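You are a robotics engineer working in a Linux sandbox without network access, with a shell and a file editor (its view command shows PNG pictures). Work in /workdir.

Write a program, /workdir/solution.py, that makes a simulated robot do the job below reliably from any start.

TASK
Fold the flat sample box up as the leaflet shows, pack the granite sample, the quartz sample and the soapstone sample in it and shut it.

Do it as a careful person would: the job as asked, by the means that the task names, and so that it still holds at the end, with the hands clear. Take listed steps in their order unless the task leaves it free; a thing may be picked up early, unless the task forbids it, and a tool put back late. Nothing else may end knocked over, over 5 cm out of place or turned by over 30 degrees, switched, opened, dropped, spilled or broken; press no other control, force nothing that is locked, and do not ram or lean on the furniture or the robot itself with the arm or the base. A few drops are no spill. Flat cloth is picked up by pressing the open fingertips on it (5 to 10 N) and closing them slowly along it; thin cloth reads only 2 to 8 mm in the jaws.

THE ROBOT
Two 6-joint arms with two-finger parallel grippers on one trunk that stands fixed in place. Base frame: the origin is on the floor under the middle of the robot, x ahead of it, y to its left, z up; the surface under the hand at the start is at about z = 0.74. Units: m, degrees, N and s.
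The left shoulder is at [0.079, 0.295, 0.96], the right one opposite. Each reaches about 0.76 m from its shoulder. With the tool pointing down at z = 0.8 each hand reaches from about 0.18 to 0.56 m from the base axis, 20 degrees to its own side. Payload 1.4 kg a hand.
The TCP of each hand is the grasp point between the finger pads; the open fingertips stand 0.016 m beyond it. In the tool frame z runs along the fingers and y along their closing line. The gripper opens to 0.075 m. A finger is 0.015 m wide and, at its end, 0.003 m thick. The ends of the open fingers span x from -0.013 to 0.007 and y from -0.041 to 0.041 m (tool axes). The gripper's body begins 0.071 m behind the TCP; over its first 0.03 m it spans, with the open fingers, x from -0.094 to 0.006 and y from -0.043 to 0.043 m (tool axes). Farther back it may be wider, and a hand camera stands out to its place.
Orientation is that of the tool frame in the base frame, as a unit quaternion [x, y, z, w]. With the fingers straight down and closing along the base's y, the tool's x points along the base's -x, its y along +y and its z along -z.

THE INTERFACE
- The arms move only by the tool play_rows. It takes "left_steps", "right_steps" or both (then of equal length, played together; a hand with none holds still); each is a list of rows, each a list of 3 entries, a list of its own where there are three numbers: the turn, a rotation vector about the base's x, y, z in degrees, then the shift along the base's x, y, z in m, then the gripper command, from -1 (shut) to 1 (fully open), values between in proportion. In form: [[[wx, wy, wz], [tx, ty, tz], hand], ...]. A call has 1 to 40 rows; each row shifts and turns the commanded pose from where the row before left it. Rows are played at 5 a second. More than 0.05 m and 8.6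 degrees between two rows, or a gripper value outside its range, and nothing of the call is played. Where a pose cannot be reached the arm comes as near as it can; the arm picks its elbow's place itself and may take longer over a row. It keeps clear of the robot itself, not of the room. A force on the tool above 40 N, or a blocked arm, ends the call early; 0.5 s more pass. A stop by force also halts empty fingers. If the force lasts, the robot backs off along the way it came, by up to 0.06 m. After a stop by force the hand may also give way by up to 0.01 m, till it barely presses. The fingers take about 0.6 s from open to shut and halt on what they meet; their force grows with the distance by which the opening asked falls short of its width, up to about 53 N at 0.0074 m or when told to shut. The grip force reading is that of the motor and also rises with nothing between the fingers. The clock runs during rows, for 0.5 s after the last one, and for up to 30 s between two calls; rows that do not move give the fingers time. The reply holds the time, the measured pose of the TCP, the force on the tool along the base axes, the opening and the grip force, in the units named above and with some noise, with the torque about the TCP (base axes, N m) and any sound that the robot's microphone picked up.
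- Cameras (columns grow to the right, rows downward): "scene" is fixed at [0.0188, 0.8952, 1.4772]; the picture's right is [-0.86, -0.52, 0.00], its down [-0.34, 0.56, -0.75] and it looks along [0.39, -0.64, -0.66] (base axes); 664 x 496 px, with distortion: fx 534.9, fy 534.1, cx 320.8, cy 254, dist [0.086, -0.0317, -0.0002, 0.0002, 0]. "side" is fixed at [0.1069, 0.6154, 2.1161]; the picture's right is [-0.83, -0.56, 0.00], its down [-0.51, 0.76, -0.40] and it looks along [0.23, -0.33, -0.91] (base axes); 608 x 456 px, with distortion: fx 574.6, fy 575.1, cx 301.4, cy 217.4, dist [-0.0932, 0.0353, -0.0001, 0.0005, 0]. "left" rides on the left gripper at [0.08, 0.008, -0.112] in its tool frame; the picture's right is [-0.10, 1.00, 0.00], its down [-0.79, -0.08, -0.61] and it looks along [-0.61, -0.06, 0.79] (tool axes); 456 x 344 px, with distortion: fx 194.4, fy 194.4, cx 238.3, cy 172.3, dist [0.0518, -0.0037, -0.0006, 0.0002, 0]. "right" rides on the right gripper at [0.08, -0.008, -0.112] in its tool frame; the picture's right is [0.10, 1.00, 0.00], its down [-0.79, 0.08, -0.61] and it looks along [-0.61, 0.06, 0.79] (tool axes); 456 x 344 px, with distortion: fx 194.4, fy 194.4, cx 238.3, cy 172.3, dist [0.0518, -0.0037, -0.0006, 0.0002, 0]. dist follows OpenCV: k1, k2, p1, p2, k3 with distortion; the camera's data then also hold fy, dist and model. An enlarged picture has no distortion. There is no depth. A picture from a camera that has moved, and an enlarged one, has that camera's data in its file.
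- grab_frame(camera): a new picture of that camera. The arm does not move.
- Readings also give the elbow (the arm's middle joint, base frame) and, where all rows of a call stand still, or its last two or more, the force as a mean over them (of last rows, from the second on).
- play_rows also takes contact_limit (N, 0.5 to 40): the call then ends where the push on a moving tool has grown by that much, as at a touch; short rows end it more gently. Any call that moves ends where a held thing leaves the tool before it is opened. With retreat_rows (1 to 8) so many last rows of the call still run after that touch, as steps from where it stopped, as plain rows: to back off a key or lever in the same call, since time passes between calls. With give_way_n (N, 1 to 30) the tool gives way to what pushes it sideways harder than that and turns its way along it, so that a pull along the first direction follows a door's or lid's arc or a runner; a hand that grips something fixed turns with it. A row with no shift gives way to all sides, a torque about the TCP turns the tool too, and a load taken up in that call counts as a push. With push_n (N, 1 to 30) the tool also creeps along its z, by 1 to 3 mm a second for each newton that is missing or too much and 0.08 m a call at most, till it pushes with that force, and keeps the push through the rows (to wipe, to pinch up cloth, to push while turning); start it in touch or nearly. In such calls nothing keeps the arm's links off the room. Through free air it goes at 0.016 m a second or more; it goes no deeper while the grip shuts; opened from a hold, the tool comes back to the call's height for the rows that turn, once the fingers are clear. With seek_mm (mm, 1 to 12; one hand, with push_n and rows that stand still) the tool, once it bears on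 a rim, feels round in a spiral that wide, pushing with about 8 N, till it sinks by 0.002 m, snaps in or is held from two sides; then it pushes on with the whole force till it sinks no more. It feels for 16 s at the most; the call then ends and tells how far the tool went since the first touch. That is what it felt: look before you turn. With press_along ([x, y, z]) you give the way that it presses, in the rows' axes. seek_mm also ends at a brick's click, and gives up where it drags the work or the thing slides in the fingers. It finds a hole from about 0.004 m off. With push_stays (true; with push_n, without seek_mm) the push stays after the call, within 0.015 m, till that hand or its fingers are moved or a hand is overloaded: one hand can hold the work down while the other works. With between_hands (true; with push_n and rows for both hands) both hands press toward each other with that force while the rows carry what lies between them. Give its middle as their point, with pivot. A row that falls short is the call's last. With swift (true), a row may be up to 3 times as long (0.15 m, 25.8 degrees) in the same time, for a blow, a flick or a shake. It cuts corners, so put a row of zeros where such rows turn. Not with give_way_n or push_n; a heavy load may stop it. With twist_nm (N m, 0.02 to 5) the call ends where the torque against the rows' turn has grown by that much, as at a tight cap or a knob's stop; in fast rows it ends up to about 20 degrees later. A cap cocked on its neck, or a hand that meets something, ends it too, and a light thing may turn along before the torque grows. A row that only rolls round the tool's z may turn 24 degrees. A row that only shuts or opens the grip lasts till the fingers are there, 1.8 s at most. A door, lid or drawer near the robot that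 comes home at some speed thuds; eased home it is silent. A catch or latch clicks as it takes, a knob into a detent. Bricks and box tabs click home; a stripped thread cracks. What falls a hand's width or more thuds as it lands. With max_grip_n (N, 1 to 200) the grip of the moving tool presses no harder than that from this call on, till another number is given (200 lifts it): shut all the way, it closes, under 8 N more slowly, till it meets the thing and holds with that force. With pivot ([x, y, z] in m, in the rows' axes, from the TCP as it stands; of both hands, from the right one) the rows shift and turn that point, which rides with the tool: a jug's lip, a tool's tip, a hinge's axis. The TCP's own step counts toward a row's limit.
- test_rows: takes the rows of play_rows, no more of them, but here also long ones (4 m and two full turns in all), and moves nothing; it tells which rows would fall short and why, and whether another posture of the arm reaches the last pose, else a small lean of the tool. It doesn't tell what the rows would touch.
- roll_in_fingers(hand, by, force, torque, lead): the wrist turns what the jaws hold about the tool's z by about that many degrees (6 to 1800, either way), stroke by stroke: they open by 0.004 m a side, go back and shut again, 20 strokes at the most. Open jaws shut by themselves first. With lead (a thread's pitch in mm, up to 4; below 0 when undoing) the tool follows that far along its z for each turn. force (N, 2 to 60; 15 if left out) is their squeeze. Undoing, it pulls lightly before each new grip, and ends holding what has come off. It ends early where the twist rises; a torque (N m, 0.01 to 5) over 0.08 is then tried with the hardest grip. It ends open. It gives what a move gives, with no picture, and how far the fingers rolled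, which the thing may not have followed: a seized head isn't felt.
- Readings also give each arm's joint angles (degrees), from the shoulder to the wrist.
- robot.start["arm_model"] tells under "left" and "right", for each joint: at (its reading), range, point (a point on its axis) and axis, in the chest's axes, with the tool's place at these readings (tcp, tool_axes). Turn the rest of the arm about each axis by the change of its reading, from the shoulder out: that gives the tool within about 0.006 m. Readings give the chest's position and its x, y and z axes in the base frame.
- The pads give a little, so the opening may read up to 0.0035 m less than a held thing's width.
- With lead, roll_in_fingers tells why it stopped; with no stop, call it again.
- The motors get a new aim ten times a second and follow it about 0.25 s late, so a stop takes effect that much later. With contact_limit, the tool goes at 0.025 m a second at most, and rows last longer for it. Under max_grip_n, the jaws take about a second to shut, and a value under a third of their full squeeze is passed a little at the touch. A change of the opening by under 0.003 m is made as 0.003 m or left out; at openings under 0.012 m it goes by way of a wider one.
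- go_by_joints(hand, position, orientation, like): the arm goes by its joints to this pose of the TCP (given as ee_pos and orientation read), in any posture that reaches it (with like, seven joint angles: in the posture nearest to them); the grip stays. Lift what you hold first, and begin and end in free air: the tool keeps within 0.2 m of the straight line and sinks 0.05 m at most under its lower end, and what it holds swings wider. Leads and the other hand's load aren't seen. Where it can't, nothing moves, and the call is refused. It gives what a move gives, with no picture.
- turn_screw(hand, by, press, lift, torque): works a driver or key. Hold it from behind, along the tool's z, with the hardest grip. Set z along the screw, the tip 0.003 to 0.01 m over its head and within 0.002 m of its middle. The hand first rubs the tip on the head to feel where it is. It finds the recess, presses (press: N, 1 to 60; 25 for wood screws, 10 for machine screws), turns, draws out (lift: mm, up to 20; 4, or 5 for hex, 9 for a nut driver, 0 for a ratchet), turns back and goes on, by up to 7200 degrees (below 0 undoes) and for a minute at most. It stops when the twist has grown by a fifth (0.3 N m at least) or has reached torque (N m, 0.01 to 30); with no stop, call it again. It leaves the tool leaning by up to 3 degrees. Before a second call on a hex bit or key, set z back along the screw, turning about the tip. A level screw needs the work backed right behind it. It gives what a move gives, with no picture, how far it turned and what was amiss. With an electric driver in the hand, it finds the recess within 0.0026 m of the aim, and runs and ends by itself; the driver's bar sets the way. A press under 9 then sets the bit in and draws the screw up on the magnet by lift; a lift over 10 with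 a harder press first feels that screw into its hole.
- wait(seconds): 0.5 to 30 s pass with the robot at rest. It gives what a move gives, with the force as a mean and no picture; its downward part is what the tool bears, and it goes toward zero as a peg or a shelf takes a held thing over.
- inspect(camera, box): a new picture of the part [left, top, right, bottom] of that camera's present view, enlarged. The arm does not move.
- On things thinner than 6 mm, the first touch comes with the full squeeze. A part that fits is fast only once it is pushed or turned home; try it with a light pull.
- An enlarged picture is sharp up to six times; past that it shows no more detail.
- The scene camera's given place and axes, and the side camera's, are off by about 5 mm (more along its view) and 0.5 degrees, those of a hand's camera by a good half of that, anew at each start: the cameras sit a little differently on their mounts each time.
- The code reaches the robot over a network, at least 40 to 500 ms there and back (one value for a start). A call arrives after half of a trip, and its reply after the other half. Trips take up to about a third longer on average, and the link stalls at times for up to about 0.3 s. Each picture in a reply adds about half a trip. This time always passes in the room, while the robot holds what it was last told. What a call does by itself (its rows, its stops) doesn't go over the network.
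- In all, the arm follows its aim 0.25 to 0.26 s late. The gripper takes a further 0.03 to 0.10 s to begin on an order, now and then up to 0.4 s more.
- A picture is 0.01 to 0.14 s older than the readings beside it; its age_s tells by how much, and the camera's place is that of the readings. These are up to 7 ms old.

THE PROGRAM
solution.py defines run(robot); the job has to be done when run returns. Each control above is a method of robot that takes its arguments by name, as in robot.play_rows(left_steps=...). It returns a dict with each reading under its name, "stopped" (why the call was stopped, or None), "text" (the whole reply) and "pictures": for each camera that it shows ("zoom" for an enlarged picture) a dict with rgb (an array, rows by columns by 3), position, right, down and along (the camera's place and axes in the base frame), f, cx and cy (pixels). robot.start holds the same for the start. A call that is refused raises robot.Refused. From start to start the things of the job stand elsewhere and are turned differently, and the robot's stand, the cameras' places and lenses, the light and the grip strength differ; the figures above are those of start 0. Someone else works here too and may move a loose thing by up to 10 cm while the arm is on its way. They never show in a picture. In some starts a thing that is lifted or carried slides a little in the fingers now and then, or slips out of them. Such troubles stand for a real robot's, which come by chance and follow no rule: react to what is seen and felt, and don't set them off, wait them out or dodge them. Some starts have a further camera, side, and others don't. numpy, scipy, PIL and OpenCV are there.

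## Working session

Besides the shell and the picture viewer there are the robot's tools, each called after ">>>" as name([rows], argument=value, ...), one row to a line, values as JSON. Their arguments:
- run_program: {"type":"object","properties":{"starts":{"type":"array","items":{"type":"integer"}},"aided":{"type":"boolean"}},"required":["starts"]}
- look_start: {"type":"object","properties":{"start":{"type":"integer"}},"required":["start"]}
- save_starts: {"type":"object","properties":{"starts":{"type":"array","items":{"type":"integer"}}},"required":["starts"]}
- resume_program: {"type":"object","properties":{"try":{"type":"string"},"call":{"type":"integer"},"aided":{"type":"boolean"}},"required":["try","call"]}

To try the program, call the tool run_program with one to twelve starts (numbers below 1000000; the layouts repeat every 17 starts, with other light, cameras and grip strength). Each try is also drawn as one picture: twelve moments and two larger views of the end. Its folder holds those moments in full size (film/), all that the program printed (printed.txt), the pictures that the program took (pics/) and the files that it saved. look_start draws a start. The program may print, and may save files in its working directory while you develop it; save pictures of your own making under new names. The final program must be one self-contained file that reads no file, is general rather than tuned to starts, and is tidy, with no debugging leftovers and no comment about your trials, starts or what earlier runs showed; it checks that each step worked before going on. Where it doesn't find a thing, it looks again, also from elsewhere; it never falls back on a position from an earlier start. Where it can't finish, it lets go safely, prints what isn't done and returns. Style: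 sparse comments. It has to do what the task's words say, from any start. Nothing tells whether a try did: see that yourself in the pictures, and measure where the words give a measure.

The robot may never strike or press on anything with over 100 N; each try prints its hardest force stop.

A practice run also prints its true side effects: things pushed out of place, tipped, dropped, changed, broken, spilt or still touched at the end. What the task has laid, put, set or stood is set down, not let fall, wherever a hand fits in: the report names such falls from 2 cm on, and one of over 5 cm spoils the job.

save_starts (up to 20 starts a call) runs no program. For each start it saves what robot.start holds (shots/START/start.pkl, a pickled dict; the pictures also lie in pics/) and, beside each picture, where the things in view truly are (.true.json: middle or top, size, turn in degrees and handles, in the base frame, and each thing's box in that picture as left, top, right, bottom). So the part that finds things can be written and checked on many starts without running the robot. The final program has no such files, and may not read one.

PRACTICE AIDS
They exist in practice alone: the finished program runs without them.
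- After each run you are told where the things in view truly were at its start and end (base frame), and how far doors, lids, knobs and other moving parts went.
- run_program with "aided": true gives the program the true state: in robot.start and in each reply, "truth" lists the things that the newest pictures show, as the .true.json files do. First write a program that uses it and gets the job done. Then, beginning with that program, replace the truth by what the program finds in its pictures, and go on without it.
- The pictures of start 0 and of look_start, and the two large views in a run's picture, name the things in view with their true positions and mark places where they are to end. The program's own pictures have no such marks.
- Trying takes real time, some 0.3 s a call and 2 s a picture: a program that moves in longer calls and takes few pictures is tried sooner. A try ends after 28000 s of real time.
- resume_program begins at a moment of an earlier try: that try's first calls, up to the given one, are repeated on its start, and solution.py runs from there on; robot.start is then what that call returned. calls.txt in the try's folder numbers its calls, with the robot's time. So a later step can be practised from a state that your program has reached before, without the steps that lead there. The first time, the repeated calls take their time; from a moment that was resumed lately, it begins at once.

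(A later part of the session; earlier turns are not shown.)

```bash
cd /workdir && cat src/e_z_room.py src/f_motion.py src/g_plan.py
```

```text
# ---------------------------------------------------------------- finding things

def table_colour(views):
    """The table's colour for one camera, from its wide views."""
    P = grid(np.arange(.25, .65, .01), np.arange(-.3, .7, .01), [TABLE])
    C = np.vstack([(v.read(v.colours(1.5), P) + v.table)[v.sees(P)] for v in views])
    if len(C) < 100:
        return None
    C = C[abs(C[:, 1] - np.percentile(C[:, 1], 15)) < .035]
    C = C[abs(C[:, 2] - np.median(C[:, 2])) < .03]
    return np.r_[np.percentile(C[:, 0], 65), np.median(C[:, 1:], 0)]


def find_card(views, box, centres, yaws):
    """The place and turn at which the box's panels cover the most card colour."""
    images, P = [v.cardness() for v in views], box.faces() - box.p
    scores = [sum(v.read(image, centres[:, None] + P @ rot(Z, yaw - box.yaw).T).sum(1) for v, image in zip(views, images))
              for yaw in yaws]
    j, i = np.unravel_index(np.argmax(scores), np.shape(scores))
    return centres[i], yaws[j]


class Room:
    """What stands on the table: all space through which no camera sees the bare table or the blank."""
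    CORNER, CELL, SHAPE = np.array([.25, -.32, TABLE + .005]), .01, (60, 100, 30)

    def __init__(self, views, box):
        P = self.CORNER + np.moveaxis(np.indices(self.SHAPE), 0, -1) * self.CELL
        clear = np.zeros(self.SHAPE)
        for view in views:
            bare = (off_table(view.colours(1.5)) < 1).astype(np.uint8)
            for name, outline in zip(NAMES, OUTLINE):
                corners = view.project(np.array([box.on(name, *p) for p in outline])).astype(np.int32)
                cv2.fillPoly(bare, [np.clip(corners, -9000, 9000)], 1)
            bare = cv2.morphologyEx(cv2.medianBlur(bare, 5), cv2.MORPH_CLOSE, np.ones((7, 7)))
            clear += view.read(cv2.erode(bare, np.ones((3, 3))).astype(np.float32), P)
        taken = np.cumprod(clear < [1.5] + [.5] * (self.SHAPE[2] - 1), 2) > 0
        self.footprint = ndimage.binary_opening(taken[..., 0], np.ones((3, 3)))
        # The leaflet's stand leans back, which hides the space over its foot from every camera.
        depth = np.zeros(self.SHAPE[:2])
        for i, row in enumerate(self.footprint):
            depth[i] = (depth[i - 1] + 1) * row
        taken &= (np.arange(self.SHAPE[2]) < 3 + 1.5 * depth[..., None]) & self.footprint[..., None]
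        labels = ndimage.label(self.footprint)[0]
        tall = np.isin(labels, labels[taken[..., 19]])[..., None]
        low = np.arange(self.SHAPE[2]) < 4
        self.fields = [ndimage.distance_transform_edt(~(taken & kept)) * self.CELL if (taken & kept).any()
                       else np.ones(self.SHAPE) for kept in (tall | low, tall)]

    def distance(self, P, tall=False):
        cell = (P - self.CORNER) / self.CELL
        i = np.clip(np.round(cell), 0, np.array(self.SHAPE) - 1).astype(int)
        return np.hypot(self.fields[tall][i[..., 0], i[..., 1], i[..., 2]], norm(cell - i) * self.CELL) - self.CELL / 2


STONE = np.array([.042, .1, .02])
TINTS = {'granite': (-.35, .07, -.03), 'quartz': (.3, .08, -.03), 'soapstone': (-.2, -.03, .14)}


class Stone:
    """A sample lying flat: the middle of its underside and the heading of its short side."""

    def __init__(self, p, yaw, score=1.):
        self.p, self.yaw, self.score = p, yaw, score

    def points(self, across, along, up=(1,)):
        return self.p + (grid(across, along, up) * STONE) @ rot(Z, self.yaw).T

    def unlike(self, name, views):
        P = self.points(np.linspace(-.25, .25, 4), np.linspace(-.28, .28, 6))
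        colours = np.vstack([v.read(v.colours(1), P)[v.sees(P)] for v in views])
        return norm((np.median(colours, 0) - TINTS[name]) / (.3, .15, .05))


def find_stones(views, places, yaws, slack=.005):
    """Stones among the given places and turns, best first."""
    images = [v.stoneness() for v in views]
    tops = places + Z * STONE[2]
    places = places[sum(v.read(image - .4, tops) for v, image in zip(views, images)) > 0]
    long, short = grid((-1, 1), np.linspace(-.8, .8, 6), [0]), grid(np.linspace(-.6, .6, 4), (-1, 1), [0])
    found = []
    for yaw in yaws:
        R = rot(Z, yaw)
        border = places[:, None] + np.vstack([long, short]) * STONE / 2 @ R.T + Z * STONE[2]
        out = np.vstack([long * X, short * Y]) @ R.T
        score, seen = np.zeros((2, len(places)))
        for view, image in zip(views, images):
            flank = ((view.p - places) @ out.T > 0)[..., None] * Z * STONE[2]
            inner, outer = border - out * slack, border + out * slack - flank
            ok = view.sees(inner) & view.sees(outer)
            score += ((view.read(image, inner) - view.read(image, outer)) * ok).mean(1)
            seen += ok.mean(1)
        score /= seen + .25
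        found += [Stone(places[i], yaw, score[i]) for i in np.flatnonzero(score > .25)]
    stones = []
    while found:
        best = max(found, key=lambda s: s.score)
        R = rot(Z, best.yaw)
        close = (abs((np.array([s.p for s in found]) - best.p) @ R)[:, :2] < (.036, .07)).all(1)
        near = [s for s, c in zip(found, close) if c and s.score > best.score - .025]
        found = [s for s, c in zip(found, close) if not c]
        stones.append(Stone(np.mean([s.p for s in near], 0), best.yaw + np.mean([wrap(s.yaw - best.yaw, 180) for s in near]),
                            best.score))
    return stones


def refine_stone(views, stone, reach=.012, turn=10):
    steps = np.arange(-reach, reach + .001, .002)
    places = grid(stone.p[0] + steps, stone.p[1] + steps, stone.p[2:])
    return next(iter(find_stones(views, places, stone.yaw + np.arange(-turn, turn + 1, 2.5), .003)), None)
# ---------------------------------------------------------------- motion

OPEN = 0.075
STAND = 0.165               # how near even a command may come to the robot's stand
STRAIN = np.radians(16), .13       # an arm that trails its command by much more, at a joint or the tool, counts as blocked


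def fingertip(side, gap, x=0.):
    """Inner corner of a fingertip in the tool frame."""
    return np.array([x, side * gap / 2, TIP])


class Way:
    """A true pose of the tool, with its opening and the pushes that it is to give."""

    def __init__(self, R, point, at=(0, 0, 0), gap=None, pushes=()):
        self.R, self.p, self.gap, self.pushes = R, point - R @ at, gap, pushes

    def moved(self, shift, gap=None):
        return Way(self.R, self.p + shift, gap=self.gap if gap is None else gap)

    def pushing(self, at, force):
        return Way(self.R, self.p, gap=self.gap, pushes=[*self.pushes, (at, force)])

    def eased(self, share):
        return Way(self.R, self.p, gap=self.gap, pushes=[(at, force * share) for at, force in self.pushes])

    @property
    def tip(self):
        return self.p + self.R[:, 2] * TIP


class Hand:
    """Turns true poses into commands for a soft arm, and its readings into joint angles."""

    def __init__(self, start, name):
        self.name, self.arm = name, Arm(start, name)
        self.lead, self.load, self.asked = np.zeros(6), np.zeros(6), OPEN
        self.read(start)
        self.halt()
        camera = View(start['pictures'][name])
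        p, R = self.pose
        self.mount = R.T @ (camera.p - p), R.T @ camera.R

    def read(self, reply):
        if self.name + '_ee_pos' in reply:
            R = Rotation.from_quat(reply[self.name + '_orientation']).as_matrix()
            self.pose = np.array(reply[self.name + '_ee_pos']), R
            self.q = (self.arm.ik(*self.pose)[0] + np.radians(reply[self.name + '_joint angles'])[self.arm.joints]) / 2
            self.gap, self.squeeze = reply[self.name + '_opening'], reply[self.name + '_gripper_force']
            self.force = np.array(reply[self.name + '_contact_force'])

    def halt(self, aim=None):
        self.aim, self.goal, self.trim = self.q if aim is None else aim, self.q, np.zeros(6)
        self.load = SERVO * (self.aim - self.q)

    def relax(self):
        """At rest in free air, the command can be no farther from the readings than friction allows."""
        self.aim = self.q + np.clip(self.aim - self.q, -2 * FRICTION, 2 * FRICTION)

    @property
    def posture(self):
        lag = self.goal - self.q
        load = self.load + SERVO * (lag - np.clip(lag, -FRICTION / 2, FRICTION / 2))
        return self.q + self.arm.sag(self.q) - PLAY * self.lead - GEAR * load

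    def strain(self, q, pushes, gap):
        """Joint torques for the pushes, and the share of them that can be asked for."""
        if not pushes:
            return np.zeros(6), 1
        load = self.arm.torque(q, pushes)
        share, at = 1 / max(1, abs(load / SERVO).max() / STRAIN[0]), self.arm.fk(q)[0]
        while share > .3:
            p, R = self.arm.fk(q + share * load / SERVO)
            if norm(p - at) < STRAIN[1] and ((SHUT_CLOUD + CLOUD_SPREAD * gap) @ R[0]).min() + p[0] > STAND + .005:
                break
            share -= .04
        return load, share

    def command(self, q, pushes=(), gap=None):
        self.load = np.multiply(*self.strain(q, pushes, max(gap or 0, self.gap)))
        goal = q - self.arm.sag(q) + GEAR * self.load
        self.lead = np.clip(self.lead + (goal - self.goal) / np.radians(.15), -1, 1)
        self.goal = goal
        return goal + self.load / SERVO + (.9 * FRICTION + PLAY) * self.lead + self.trim

    def step(self, q):
        (p0, R0), (p1, R1) = self.arm.fk(self.aim), self.arm.fk(q)
        self.aim = q
        return np.degrees(rlog(R1 @ R0.T)), p1 - p0


class Body:
    """The robot's two hands and its cameras."""

    def __init__(self, robot):
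        self.robot = robot
        self.hands = {name: Hand(robot.start, name) for name in SIDE}
        self.fixed = {name: View(picture) for name, picture in robot.start['pictures'].items() if name not in SIDE}
        self.world = World({n: h.arm for n, h in self.hands.items()}, {n: h.posture for n, h in self.hands.items()})
        self.tables, self.jammed, self.clicks = {}, False, 0

    def call(self, control, **arguments):
        reply = getattr(self.robot, control)(**arguments)
        for hand in self.hands.values():
            hand.read(reply)
        self.clicks += str(reply.get('heard')).count('click')
        return reply

    def here(self, name):
        hand = self.hands[name]
        p, R = self.world.tool(name, hand.posture)
        return Way(R, p, gap=hand.asked)

    def play(self, aims, pace=.02, turn=6., **options):
        """Play joint aims and openings, as many for each hand; tells whether all were played."""
        rows, passed = {name: [] for name in aims}, {name: [(self.hands[name].aim, self.hands[name].asked)] for name in aims}
        for row in zip(*aims.values()):
            moves = [self.hands[name].step(q) for name, (q, _) in zip(aims, row)]
            n = int(max(max(norm(w) / turn, norm(d) / pace) for w, d in moves)) + 1
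            for name, (q, gap), (w, d) in zip(aims, row, moves):
                hand = self.hands[name]
                gaps = np.linspace(hand.asked, hand.asked if gap is None else np.clip(gap, 0, OPEN), n + 1)[1:]
                rows[name] += [[(w / n).tolist(), (d / n).tolist(), float(2 * g / OPEN - 1)] for g in gaps]
                passed[name] += zip(np.linspace(passed[name][-1][0], q, n + 1)[1:], gaps)
                hand.asked = gaps[-1]
        total = len(next(iter(rows.values())))
        for part in np.array_split(np.arange(total), (total + 39) // 40):
            reply = self.call('play_rows', **{name + '_steps': rows[name][part[0]:part[-1] + 1] for name in rows}, **options)
            lag_log(self, rows, reply)  #dbg
            self.jammed = bool(reply['stopped']) and 'left the tool' not in reply['stopped']
            short = {key.split()[0]: str(reply[key]) for key in reply if 'out of reach' in key}
            if reply['stopped'] or short:
                last = re.search(r'row (\d+)', reply['stopped'] or ' '.join(short.values()))
                i = part[0] + (min(int(last[1]), len(part)) if last else len(part))
                for name in rows:
                    (before, _), (aim, self.hands[name].asked) = passed[name][i - 1:i + 1]
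                    self.hands[name].halt((before + aim) / 2 if name in short else aim)
                for name in SIDE if reply['stopped'] else ():
                    self.hands[name].halt()
                return False
        return True

    def follow(self, paths, **options):
        aims = {}
        for name, ways in paths.items():
            aims[name] = []
            for way in ways:
                q, margin = self.world.joints(name, way.p, way.R)
                if margin < -3:
                    raise Trouble('the %s hand cannot reach its work' % name)
                aims[name].append((q, way))
        return self.play({name: [(self.hands[name].command(q, way.pushes, way.gap), way.gap) for q, way in aims[name]]
                          for name in aims}, **options)

    def glide(self, name, way, step=.012, **options):
        """Move on a straight line, easing the pushes in."""
        here = self.here(name)
        w = rlog(way.R @ here.R.T)
        n = int(max(norm(way.p - here.p) / step, norm(w) / .1)) + 1
        ways = [Way(rexp(w * t) @ here.R, here.p + (way.p - here.p) * t, gap=way.gap, pushes=way.pushes)
                for t in np.linspace(0, 1, n + 1)[1:]]
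        return self.follow({name: ways}, **options)

    def settle(self, name, way, tolerance=.0008):
        """Work the friction's lag out of a pose in free air."""
        hand = self.hands[name]
        self.glide(name, way)
        settle_log(self, name, way)  #dbg
        if self.here(name).p[2] > way.p[2] + .012:
            raise Trouble('the %s hand has come down on something' % name)
        for _ in range(3):
            here = self.here(name)
            if norm(here.p - way.p) + .05 * norm(rlog(here.R @ way.R.T)) < tolerance:
                break
            miss = self.world.joints(name, way.p, way.R)[0] - hand.posture
            off = abs(miss) > np.radians(.07)
            stuck = off & (miss * hand.lead > 0)
            hand.trim += np.clip(miss, -.02, .02) * np.where(stuck, 1, .5 * off)
            hand.lead = np.where(off, np.sign(miss), hand.lead)
            self.follow({name: [way]})

    def jaws(self, name, gap, rows=1, **options):
        return self.play({name: [(self.hands[name].aim, gap)] * rows}, **options)

    def view(self, name, picture):
        view = View(picture)
        view.name, view.table = name, self.tables.get(name, view.table)
        view.mount = self.hands[name].mount if name in SIDE else (self.fixed[name].p, self.fixed[name].R)
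        view.postures = {n: (h.posture, h.gap) for n, h in self.hands.items()}
        return self.world.aim(view)

    def picture(self, name, around=None):
        """A picture of a camera, enlarged to the given points if there are any."""
        if around is None:
            return self.view(name, self.call('grab_frame', camera=name)['pictures'][name])
        camera = self.fixed[name]
        uv = camera.project(around)
        low, high = np.clip(uv.min(0) - 12, 0, camera.size - 60), np.clip(uv.max(0) + 12, 60, camera.size)
        reply = self.call('inspect', camera=name, box=[int(v) for v in np.r_[low, np.maximum(high, low + 60)]])
        return self.view(name, reply['pictures']['zoom'])
# ---------------------------------------------------------------- clearance and travel

def raised(q, by):
    return q - np.radians(by) * np.array([0, 1, .3, -1.3 if q[3] + np.radians(by) < 1.2 else 0, 0, 0])


class Planner(Body):
    """Keeps the arms off the table, the card, the other things and each other."""

    def solid(self, name, q, gap):
        p, R = self.world.tool(name, q)
        centres, radii = self.hands[name].arm.link_balls(q)
        points = (SHUT_CLOUD + CLOUD_SPREAD * gap) @ R.T + p
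        return np.vstack([points, centres]), np.r_[np.zeros(len(points)), radii]

    def standing(self, name):
        return self.solid(name, self.hands[name].posture, self.hands[name].gap)

    def clearance(self, solid, box, other=None, working=False):
        """Least distance to anything; the fingers of a working hand may touch the card and the table."""
        P, r = solid
        n = len(SHUT_CLOUD)
        body = np.r_[SHUT_CLOUD[:, 2] < -.05 if working else np.ones(n, bool), np.ones(len(P) - n, bool)]
        card = box.distance(P[body]) - r[body]
        moving = np.r_[:n, n + 8:len(P)]
        mount = norm(np.maximum(P[moving][:, ::2] - [STAND - .005, .89], 0)) - r[moving]
        things = np.where(body, self.room.distance(P), self.room.distance(P, tall=True)) - r
        least = min(card.min(), (P[body, 2] - r[body]).min() - TABLE, mount.min(), things.min(),
                    (cdist(P[:n], P[n:n + 6]) - r[n:n + 6]).min())
        if other is not None:
            least = min(least, (cdist(P, other[0]) - r[:, None] - other[1]).min() - .025)
        return least

    def rate(self, name, ways, boxes, other=None, enough=-9.):
        """How comfortably a hand can take these poses: 1 is ample, below 0 it cannot."""
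        joints = [self.world.joints(name, way.p, way.R) for way in ways]
        worth = min(1., min(margin for _, margin in joints) / 12)
        for (q, _), way, box in zip(joints, ways, itertools.cycle(boxes)):
            if worth > enough:
                worth = min(worth, self.clearance(self.solid(name, q, way.gap), box, other, True) / .015,
                            self.hands[name].strain(q, way.pushes, way.gap)[1] * 2.5 - 1)
        return worth

    def travel(self, name, way):
        """Go through free air, by way of higher poses where the direct way is not clear."""
        hand, box, other = self.hands[name], self.world.box, self.standing(OTHER[name])
        gap = max(hand.gap, hand.asked if way.gap is None else way.gap)
        ends = [hand.posture, self.world.joints(name, way.p, way.R)[0]]

        def free(q):
            return self.clearance(self.solid(name, q, gap), box, other)

        def between(stops):
            return [a + (b - a) * t for a, b in zip(stops, stops[1:])
                    for t in np.linspace(0, 1, int(abs(b - a).max() / .08) + 2)[1:]]

        routes = [ends] + [[ends[0], raised(ends[0], a), raised(ends[1], b), ends[1]]
                           for a, b in ((6, 6), (12, 12), (4, 20), (20, 4), (20, 20), (30, 30), (42, 42))]
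        for base in (ends[0][0], ends[1][0], (ends[0][0] + ends[1][0]) / 2):
            for roll in (ends[0][5], ends[1][5]):
                high = np.r_[base, np.radians([-10, 85, 55, 90]), roll]
                routes.append([ends[0], raised(ends[0], 15), high, raised(ends[1], 15), ends[1]])
        floor = [free(q) - .003 for q in ends]
        best = None
        for route in routes:
            qs = between(route)
            spare = min(free(q) - min(.025, *[f + .04 * abs(q - e).max() for f, e in zip(floor, ends)]) for q in qs)
            if best is None or spare > best[0]:
                best = spare, qs
            if spare > 0:
                break
        if best[0] < -.02:
            raise Trouble('the %s hand finds no free way' % name)
        if not self.play({name: [(hand.command(q), way.gap) for q in best[1]]}, pace=.04, turn=8):
            raise Trouble('the %s hand was stopped on its way' % name)
        relax_log(self, name)  #dbg
        hand.relax()
```

```bash
cd /workdir && cat src/h_work.py src/i_ways.py
```

```text
# ---------------------------------------------------------------- skills

NEAR, FAR = (0, 95, 75), (10, 85, 65)
PARKING = {'left': -62, 'right': -10}


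def keyed(keys, steps):
    """Rows that lead from the first key through the others, with so many steps for each stretch."""
    keys = np.array(keys, float)
    return [a + (b - a) * t for a, b, n in zip(keys, keys[1:], itertools.cycle(steps)) for t in np.linspace(0, 1, n + 1)[1:]]


def foremost(R, along):
    """The point of the shut fingertips that leads in a direction."""
    w = np.clip(R.T @ along / .1, -1, 1)
    return np.array([.007 * w[0], .003 * w[1], TIP])


class Worker(Planner):
    """Looking, choosing a stance, pinning the card with one hand and working on it with the other."""

    def __init__(self, robot):
        super().__init__(robot)
        self.hold = None        # the hand that pins the card, and its pose
        self.shapes = ()        # the shapes that the fold in hand may have been left in

    @property
    def box(self):
        return self.world.box

    def pictures(self, cameras, around):
        return [self.picture(c, None if c in SIDE else around) for c in cameras if c in SIDE or c in self.fixed]

    def look(self, *cameras, loose=1., shapes=()):
        """Correct the estimate by new pictures; where they do not fit it, the fixed cameras are asked too."""
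        around = np.vstack([self.box.folded(shape).rim() for shape in [{}, *shapes[::7]]])
        views = self.pictures(cameras, around)
        self.world.disturb(.003 * loose, 1.2 * loose)
        if not self.world.update(views, shapes):
            views += self.pictures(set(self.fixed) - set(cameras), around)
            if not self.world.update(views, shapes):
                raise Trouble('the box is not where it was')
        return views

    def expect(self, angles, doubt):
        for name, angle in angles.items():
            self.world.expect(name, angle, doubt)

    def check(self, cameras, expected, doubt=5):
        """See how the fold in hand has turned out."""
        self.expect(expected, doubt)
        self.look(*cameras, loose=1.7, shapes=self.shapes)

    def lookout(self, name, turn, pitch=NEAR):
        p, R = self.world.tool(name, np.radians([turn, *pitch, 90, 0]))
        return Way(R, p)

    def parked(self, name):
        return self.solid(name, np.radians([PARKING[name], *NEAR, 90, 0]), OPEN)

    def park(self, name):
        way = self.lookout(name, PARKING[name])
        if norm(self.here(name).p - way.p) > .03:
            self.travel(name, way)

    def withdraw(self, name, shift=.06 * Z):
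        """Take a hand out of touch, as far as it can reach."""
        self.hands[name].trim *= 0
        here = self.here(name)
        for share in (1, .75, .5, .25):
            if self.world.joints(name, here.p + shift * share, here.R)[1] > 1:
                return self.glide(name, here.moved(shift * share), step=.02)
        hand = self.hands[name]
        return self.play({name: [(hand.command(raised(hand.posture, 6)), None)]})

    def choose(self, options, boxes, other=None):
        """The best of the options (cost, hand, ways, stance): its worth, hand, stance and ways."""
        best = -9, None, None, None
        for cost, name, ways, stance in sorted(options, key=lambda option: option[0]):
            if 1 - cost > best[0]:
                worth = self.rate(name, ways, boxes, other or self.parked(OTHER[name]), best[0] + cost) - cost
                if worth > best[0]:
                    best = worth, name, stance, ways
        return best

    def swept(self, name, ways):
        solids = [self.solid(name, self.world.joints(name, way.p, way.R)[0], way.gap) for way in ways]
        P, r = (np.concatenate(column) for column in zip(*solids))
        kept = np.unique(np.c_[np.round(P / .02), r], axis=0, return_index=True)[1]
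        return P[kept], r[kept]

    def plan_hold(self, name, box, spots, leans, gap, force, other):
        """The best way of pinning the flat card at one of the spots: its worth and the pose."""
        rim = box.rim()
        upright, options = rim[rim[:, 2] > TABLE + .012], []
        for (u, v), lean, heading, k in itertools.product(spots, leans, range(0, 360, 20), (1, -1)):
            d = np.array([cos(heading), sin(heading), 0])
            if d @ unit(box.at(u, v) - self.hands[name].arm.points[0]) < .3:
                continue
            z, across = d * sin(lean) - Z * cos(lean), np.cross(Z, d)
            for y in [across] if gap else [across, np.cross(z, across)]:
                R = frame(z, k * y)
                at = foremost(R, -Z)
                way = Way(R, box.at(u, v, THICK), at=at, gap=gap, pushes=[(at, -Z * force)])
                room = finger_distance((upright - way.p) @ R, gap).min() / .015
                options.append((lean / 300 + max(0, 1 - room), name, [way], way))
        worth, _, way, _ = self.choose(options, [box], other)
        return worth, way

    def land(self, name, way_on):
        """Set the fingertips down on their spot of the box before they push, and again if they are seen off it."""
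        offset = np.zeros(3)
        for tolerance in (.0025, .003, .0035, .005):
            way = way_on(self.box)
            self.settle(name, way.moved(offset + Z * .005), .001)
            self.follow({name: [way.moved(offset + Z * z) for z in (.003, .001, -.001, -.002)]
                         + [way.eased(share) for share in (.15, .4, .7, 1, 1)]}, pace=.01)
            log('   landed', fmt((way.tip - self.here(name).tip) @ self.box.R * 1000))  #dbg
            self.look(name, loose=.3)
            miss = way_on(self.box).tip - self.here(name).tip
            log('     seen', fmt(miss @ self.box.R * 1000))  #dbg
            if abs(miss @ self.box.v) < tolerance:
                return
            offset += .5 * np.clip(miss, -.006, .006) * (X + Y)
            self.follow({name: [way.eased(.3), way.moved(Z * .008)]})
            self.hands[name].trim *= 0
        raise Trouble('the %s hand finds no footing' % name)

    def pin(self, name, way):
        self.travel(name, way.moved(Z * .05))
        self.look(name)
        self.glide(name, way.moved(Z * .008))
        self.follow({name: [way.moved(0 * Z), way, way]}, pace=.01)
        self.hold = name, way

    def unpin(self):
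        if self.hold:
            (name, way), self.hold = self.hold, None
            self.follow({name: [way.moved(0 * Z)]})
            self.withdraw(name)
            self.park(name)

    def work(self, name, ways, **options):
        """Follow the ways while the other hand, if it pins the card, takes up their pushes."""
        paths = {name: ways}
        if self.hold:
            holder, pin = self.hold
            paths[holder] = [pin.pushing(pin.pushes[0][0], -.5 * sum(f for _, f in way.pushes) * (X + Y)) for way in ways]
        if not self.follow(paths, **options) and self.jammed:
            raise Trouble('the %s hand met too much resistance' % name)

    def stroke(self, name, ways, every=2, most=3., gain=.5, pace=.01):
        """Work along the ways, pushing harder where the fingertips fall behind."""
        hand, extra = self.hands[name], np.zeros(3)
        for i in range(0, len(ways), every):
            part = [way.pushing(Z * TIP, extra) for way in ways[i:i + every]]
            self.work(name, part, pace=pace)
            miss = part[-1].tip - self.here(name).tip
            trace(self, name, i, miss, extra)  #dbg
            p, R, P, A = hand.arm.chain(hand.q)
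            J = np.cross(A, p + R @ Z * TIP - P)
            extra = extra + gain * np.linalg.solve(J.T @ (J / SERVO[:, None]), miss)
            extra *= min(1, most / max(norm(extra), 1e-9))

    def set_down(self, name):
        """Lower what a hand holds until it rests."""
        here = self.here(name)
        depth = max(here.tip[2] - TABLE, 0)
        self.follow({name: [here.moved(-Z * z) for z in np.arange(0, depth + .004, .004)]}, contact_limit=12)

    def let_go(self):
        """Stop pushing, open, back off and park both hands from wherever they are."""
        self.hold = None
        order = sorted(SIDE, key=lambda name: -self.here(name).p[2])
        for stage, name in itertools.product(range(2), order):
            hand = self.hands[name]
            hand.trim *= 0
            try:
                if stage == 0:
                    if hand.asked < .03 < hand.gap and hand.squeeze > 25:
                        self.set_down(name)
                    self.play({name: [(hand.command(hand.posture), hand.gap + .012)] * 3}, max_grip_n=200)
                    continue
                if self.clearance(self.standing(name), self.box) < .03:
                    self.withdraw(name, -self.here(name).R[:, 2] * .03)
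                    self.withdraw(name)
                self.park(name)
            except (Trouble, self.robot.Refused) as trouble:
                log('   let go:', trouble)  #dbg
                continue
# ---------------------------------------------------------------- finger paths, in the box's frame

EARS = [name for name in NAMES if 'ear' in name]
PROP, PROPPED = .04, .0955
SPRING = (13, 170), (0, 97)     # bend given, angle kept


class Lever:
    """One finger pins the parent panel while the other takes the free edge round the crease."""
    TILT = 35

    def __init__(self, box, name, stance, rest):
        along, self.skew, self.k = stance
        self.pivot, self.axis, self.out = box.hinge(name)
        self.depth, self.rest = .0428 if name in SIDE else .034, rest
        self.inset = min(self.depth + .003, OPEN - .006 - self.depth * cos(max(rest - 6, 0)))
        self.pin = self.pivot + self.axis * along - self.out * self.inset + Z * THICK / 2
        self.tilt = max(self.chord(rest)[0] - 21, -2.3)

    def reach(self):
        """The farthest bend. The hand turns with the edge, which slides on the pad only once it stands steep to it."""
        angle = next((a for a in range(60, 120) if self.shape(a)[0] >= self.TILT), 120)
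        return 170 if angle - self.TILT >= 61 else angle

    def reached(self, way, gap):
        """The bend that an opening tells of, allowing for the pinning finger having crept."""
        self.inset = max((self.pivot - way.p - way.R @ fingertip(-self.k, gap)) @ self.out, .02)
        return min(range(60, 176), key=lambda angle: abs(self.shape(angle)[1] - gap))

    def chord(self, angle):
        """Slope and length of the line from the pinning finger to the free edge."""
        x = self.inset + self.depth * cos(angle) + THICK / 2 * sin(angle)
        z = self.depth * sin(angle) - THICK / 2 * (1 + cos(angle))
        return np.degrees(np.arctan2(z, x)), np.hypot(x, z)

    def shape(self, angle):
        """Tilt and opening of the jaws that hold the panel at an angle."""
        slope, length = self.chord(angle)
        tilt = min(self.TILT, self.tilt + slope - self.chord(self.rest)[0])
        if angle > 90 + tilt:
            return tilt, (self.inset * sin(angle) + THICK / 2 * (1 + cos(angle))) / sin(angle - tilt)
        return tilt, length * cos(slope - tilt)

    def way(self, tilt, gap, up=0., press=0., seat=0., lift=0 * Z, pull=0.):
        R = rot(self.axis, tilt) @ rot(self.out, self.skew) @ frame(-Z, self.k * self.out)
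        x = .007 * np.sign(-R[2, 0]) * min(1, abs(self.skew) / 3)
        inner, outer = fingertip(-self.k, gap, x), fingertip(self.k, gap, x)
        return Way(R, self.pin + Z * (up + .003 * max(sin(tilt), 0)), at=inner, gap=gap,
                   pushes=[(inner, -Z * press - lift), (outer, lift - Z * seat - self.out * pull)])

    def bent(self, angle, squeezing=False):
        share = min(1, (angle - self.rest) / (5 + .6 * self.rest))
        way = self.way(*self.shape(angle), press=22, lift=rot(self.axis, angle) @ Z * 6 * share,
                       pull=np.interp(angle, (60, 130), (7, 3)) * share)
        way.gap = 0 if squeezing else way.gap - np.interp(angle, (70, 110), (.006, 0))
        return way


def pinch_way(box, name, u, v, heading, k, gap):
    """The jaws on both faces of a panel, pointing along it."""
    R = box.Rs[PANEL[name]]
    return Way(frame(R @ [cos(heading), sin(heading), 0], k * R[:, 2]), box.on(name, u, v), gap=gap)


def wall_way(box, stance, gap):
    wall, v, skew, k = stance
    return pinch_way(box, wall, SIDE[wall] * .134, v, 90 + SIDE[wall] * 90 + skew, k, gap)


def ear_ways(box, name, lean, angles):
    """One finger takes an ear round and squeezes it against its wall, which the other backs."""
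    wall = name.split()[0]
    inward, out = -SIDE[wall] * box.u, box.v * (-1 if 'front' in name else 1)
    k = -np.sign(frame(-Z, inward)[:, 0] @ out)
    R = rot(box.u, lean) @ frame(-Z, k * inward)
    root = box.folded({wall: 86}).on(wall, SIDE[wall] * .125, .0786 * (out @ box.v))
    ways = []
    for a in angles:
        across = .036 * sin(a) + .002 * (a > 90)
        gap = max(0, across + np.interp(a, (120, 155), (.01, .002)))
        push = (inward * cos(a) - out * sin(a)) * np.interp(a, (0, 60, 120, 150), (0, 1.3, 1.3, 0))
        ways.append(Way(R, root + inward * across + out * .036 * cos(a), at=[0, k * gap / 2, .004], gap=gap,
                        pushes=[(fingertip(k, gap), push)]))
    return ways


def front_axes(box, stance, tilt):
    skew, k = stance
    return rot(box.u, tilt) @ rot(box.v, skew) @ frame(-Z, k * box.v)


def front_way(box, stance, v, z, tilt, gap, inward=0., up=0., ask=None):
    """The outer fingertip at a place (mm) before the front wall."""
    at = fingertip(-stance[1], gap / 1000)
    return Way(front_axes(box, stance, tilt), box.at(0, v / 1000, z / 1000), at=at,
               gap=(gap if ask is None else ask) / 1000, pushes=[(at, box.v * inward + Z * up)])


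def prop_way(box, stance, u=PROPPED, press=17):
    """One finger pins the floor; the other, outside a side wall, has its pad at u and holds that wall upright."""
    wall, v, lean, k = stance
    R = rot(box.v, -2 * SIDE[wall]) @ rot(box.u, -lean) @ frame(-Z, k * SIDE[wall] * box.u)
    gap = u - PROP
    at = fingertip(-k, gap, foremost(R, -Z)[0])
    return Way(R, box.at(SIDE[wall] * PROP, v, THICK), at=at, gap=gap, pushes=[(at, -Z * press)])


LIFT = [(-179, .6, 12, 55, 0, -6), (-173, .6, 12, 55, 6, -6), (-173, 1, 12, 55, 5, 0), (-172, 8, 14, 55, 5, .6),
        (-169, 20, 18, 55, 4.8, .6), (-160, 38, 22, 55, 4.5, .3), (-146, 55, 24, 55, 4, .3), (-131, 66, 24, 55, 3.5, .5)]
LEAVE = [(-150, 62, 24, 55, 1, 0), (-165, 70, 24, 55, 0, 0), (-200, 75, 24, 55, 0, 0)]

# Angles of front, top and inner wall; tilt; pushes across and along the inner wall; play of the jaws; backing push.
ROLL = np.array([(10, 1, 1, 35, 0, 0, -9, 0), (41, 3, 3, 35, 1.8, .5, -9, 0), (62, 6, 5, 22, 2.4, .5, -9, 0),
                 (87, 7, 6, 7, 2.8, .5, -9, 0), (90, 16, 12, 6, 6, .8, -9, 0), (90, 34, 12, 8, 6.2, 1, 0, 0),
                 (90, 56, 12, 12, 6, .5, 8, 0), (90, 78, 13, 14, 7, -.5, 8, 0), (90, 86, 26, 10, 9, 0, 3, 1.5),
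                 (90, 88, 48, 5, 8, 0, 0, 5), (90, 90, 68, 3, 8, 0, -1, 9), (90, 90, 90, 3, 9, 0, -2, 10)])


def roll_way(box, stance, front, top, inner, tilt, across, along, play, backing):
    """The inner finger takes the inner wall up and over, the outer one backs the front wall."""
    k, shaped = stance[1], box.folded({'front': front, 'top': top, 'inner': inner})
    _, d, n = shaped.Rs[PANEL['inner']].T
    p = shaped.on('inner', 0, -.1628, -THICK / 2 - .0102 * max(0, sin(min(98 - tilt - front - top - inner, 90))))
    apex = shaped.on('front', 0, -.1253, -THICK / 2)
    back = np.interp(top + inner, (80, 100), (.003, 0))
    gap = np.clip(((p - apex) @ box.v - back + play / 1000) / cos(tilt), 0, OPEN)
    at = fingertip(k, gap + 2 * back)
    return Way(front_axes(box, stance, tilt), p, at=at, gap=gap,
               pushes=[(at, n * across + d * along), (fingertip(-k, gap) - Z * max(0, (apex - p)[2]), box.v * backing)])


def roll_keys(front, curl):
    """The rolling motion, taken up where the front wall and the curl of its two creases now stand."""
    totals = ROLL[:, :3].sum(1)
    keys = []
    for total in np.arange(front + curl, 274, 4.5):
        key = np.array([np.interp(total, totals, column) for column in ROLL.T])
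        if key[1] + key[2] < curl:
            key[:3] = total - curl, curl / 2, curl / 2
        key[4:6] *= min(1, (total - front - curl) / 14)
        keys.append(key)
    return keys


def horn_way(box, lean, press=0., inward=0., up=0.):
    """Both fingertips on top of the front wall; their flat side guides the flap in."""
    at = np.array([-.007, 0, TIP])
    return Way(rot(box.u, lean) @ frame(-Z, box.u), box.at(0, -.0785, .0468 + up), at=at, gap=.04,
               pushes=[(at, -Z * press), (X * .007, box.v * inward)])


def stone_way(stone, stance, gap, up=0., press=0.):
    k, tilt = stance
    y = k * np.array([cos(stone.yaw), sin(stone.yaw), 0])
    R = rot(y, tilt) @ frame(-Z, y)
    return Way(R, stone.p + Z * (.004 + up), at=foremost(R, -Z) * (X + Z), gap=gap, pushes=[(0 * Z, -Z * press)])


def swing_way(box, stance, angle, gap, pull=0.):
    """The flap pinched, with the lid swung up about the foot of the back wall."""
    u, skew, k = stance
    flap = box.angle['flap'] + np.interp(angle, (0, 40, 100), (8, 4, -14))
    way = pinch_way(box.folded({'back': angle * .93, 'lid': angle * .07, 'flap': flap}), 'flap', u, .306, skew - 90, k, gap)
    r = unit(way.p - box.at(u, .0815))
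    return way.pushing(0 * Z, (np.cross(box.u, r) * 1.3 + r) * pull * min(1, angle / 12))


SWEEP = [(185, 85, 0, 0), (150, 85, -.3, .2), (115, 84, -1.6, 0), (84, 82, -3, 0), (53, 80, -4, -1.5), (20, 79, -3, -2),
         (-10, 79, -2, -1.5)]


def sweep_way(box, stance, v, z, back, up, tilt=60):
    """The shut fingers at a place (mm) on the back of the lid."""
    u, heading, k = stance
    d = rot(Z, heading) @ -box.v
    R = frame(d * sin(tilt) - Z * cos(tilt), np.cross(Z, d)) @ rot(Z, 90 * k)
    at = foremost(R, np.cross(box.u, box.R @ [0, v - 81.5, z - 30]) * .003) * (Y + Z)
    return Way(R, box.at(u, v / 1000, z / 1000), at=at, gap=0, pushes=[(at, box.R @ [0, back, up])])
```

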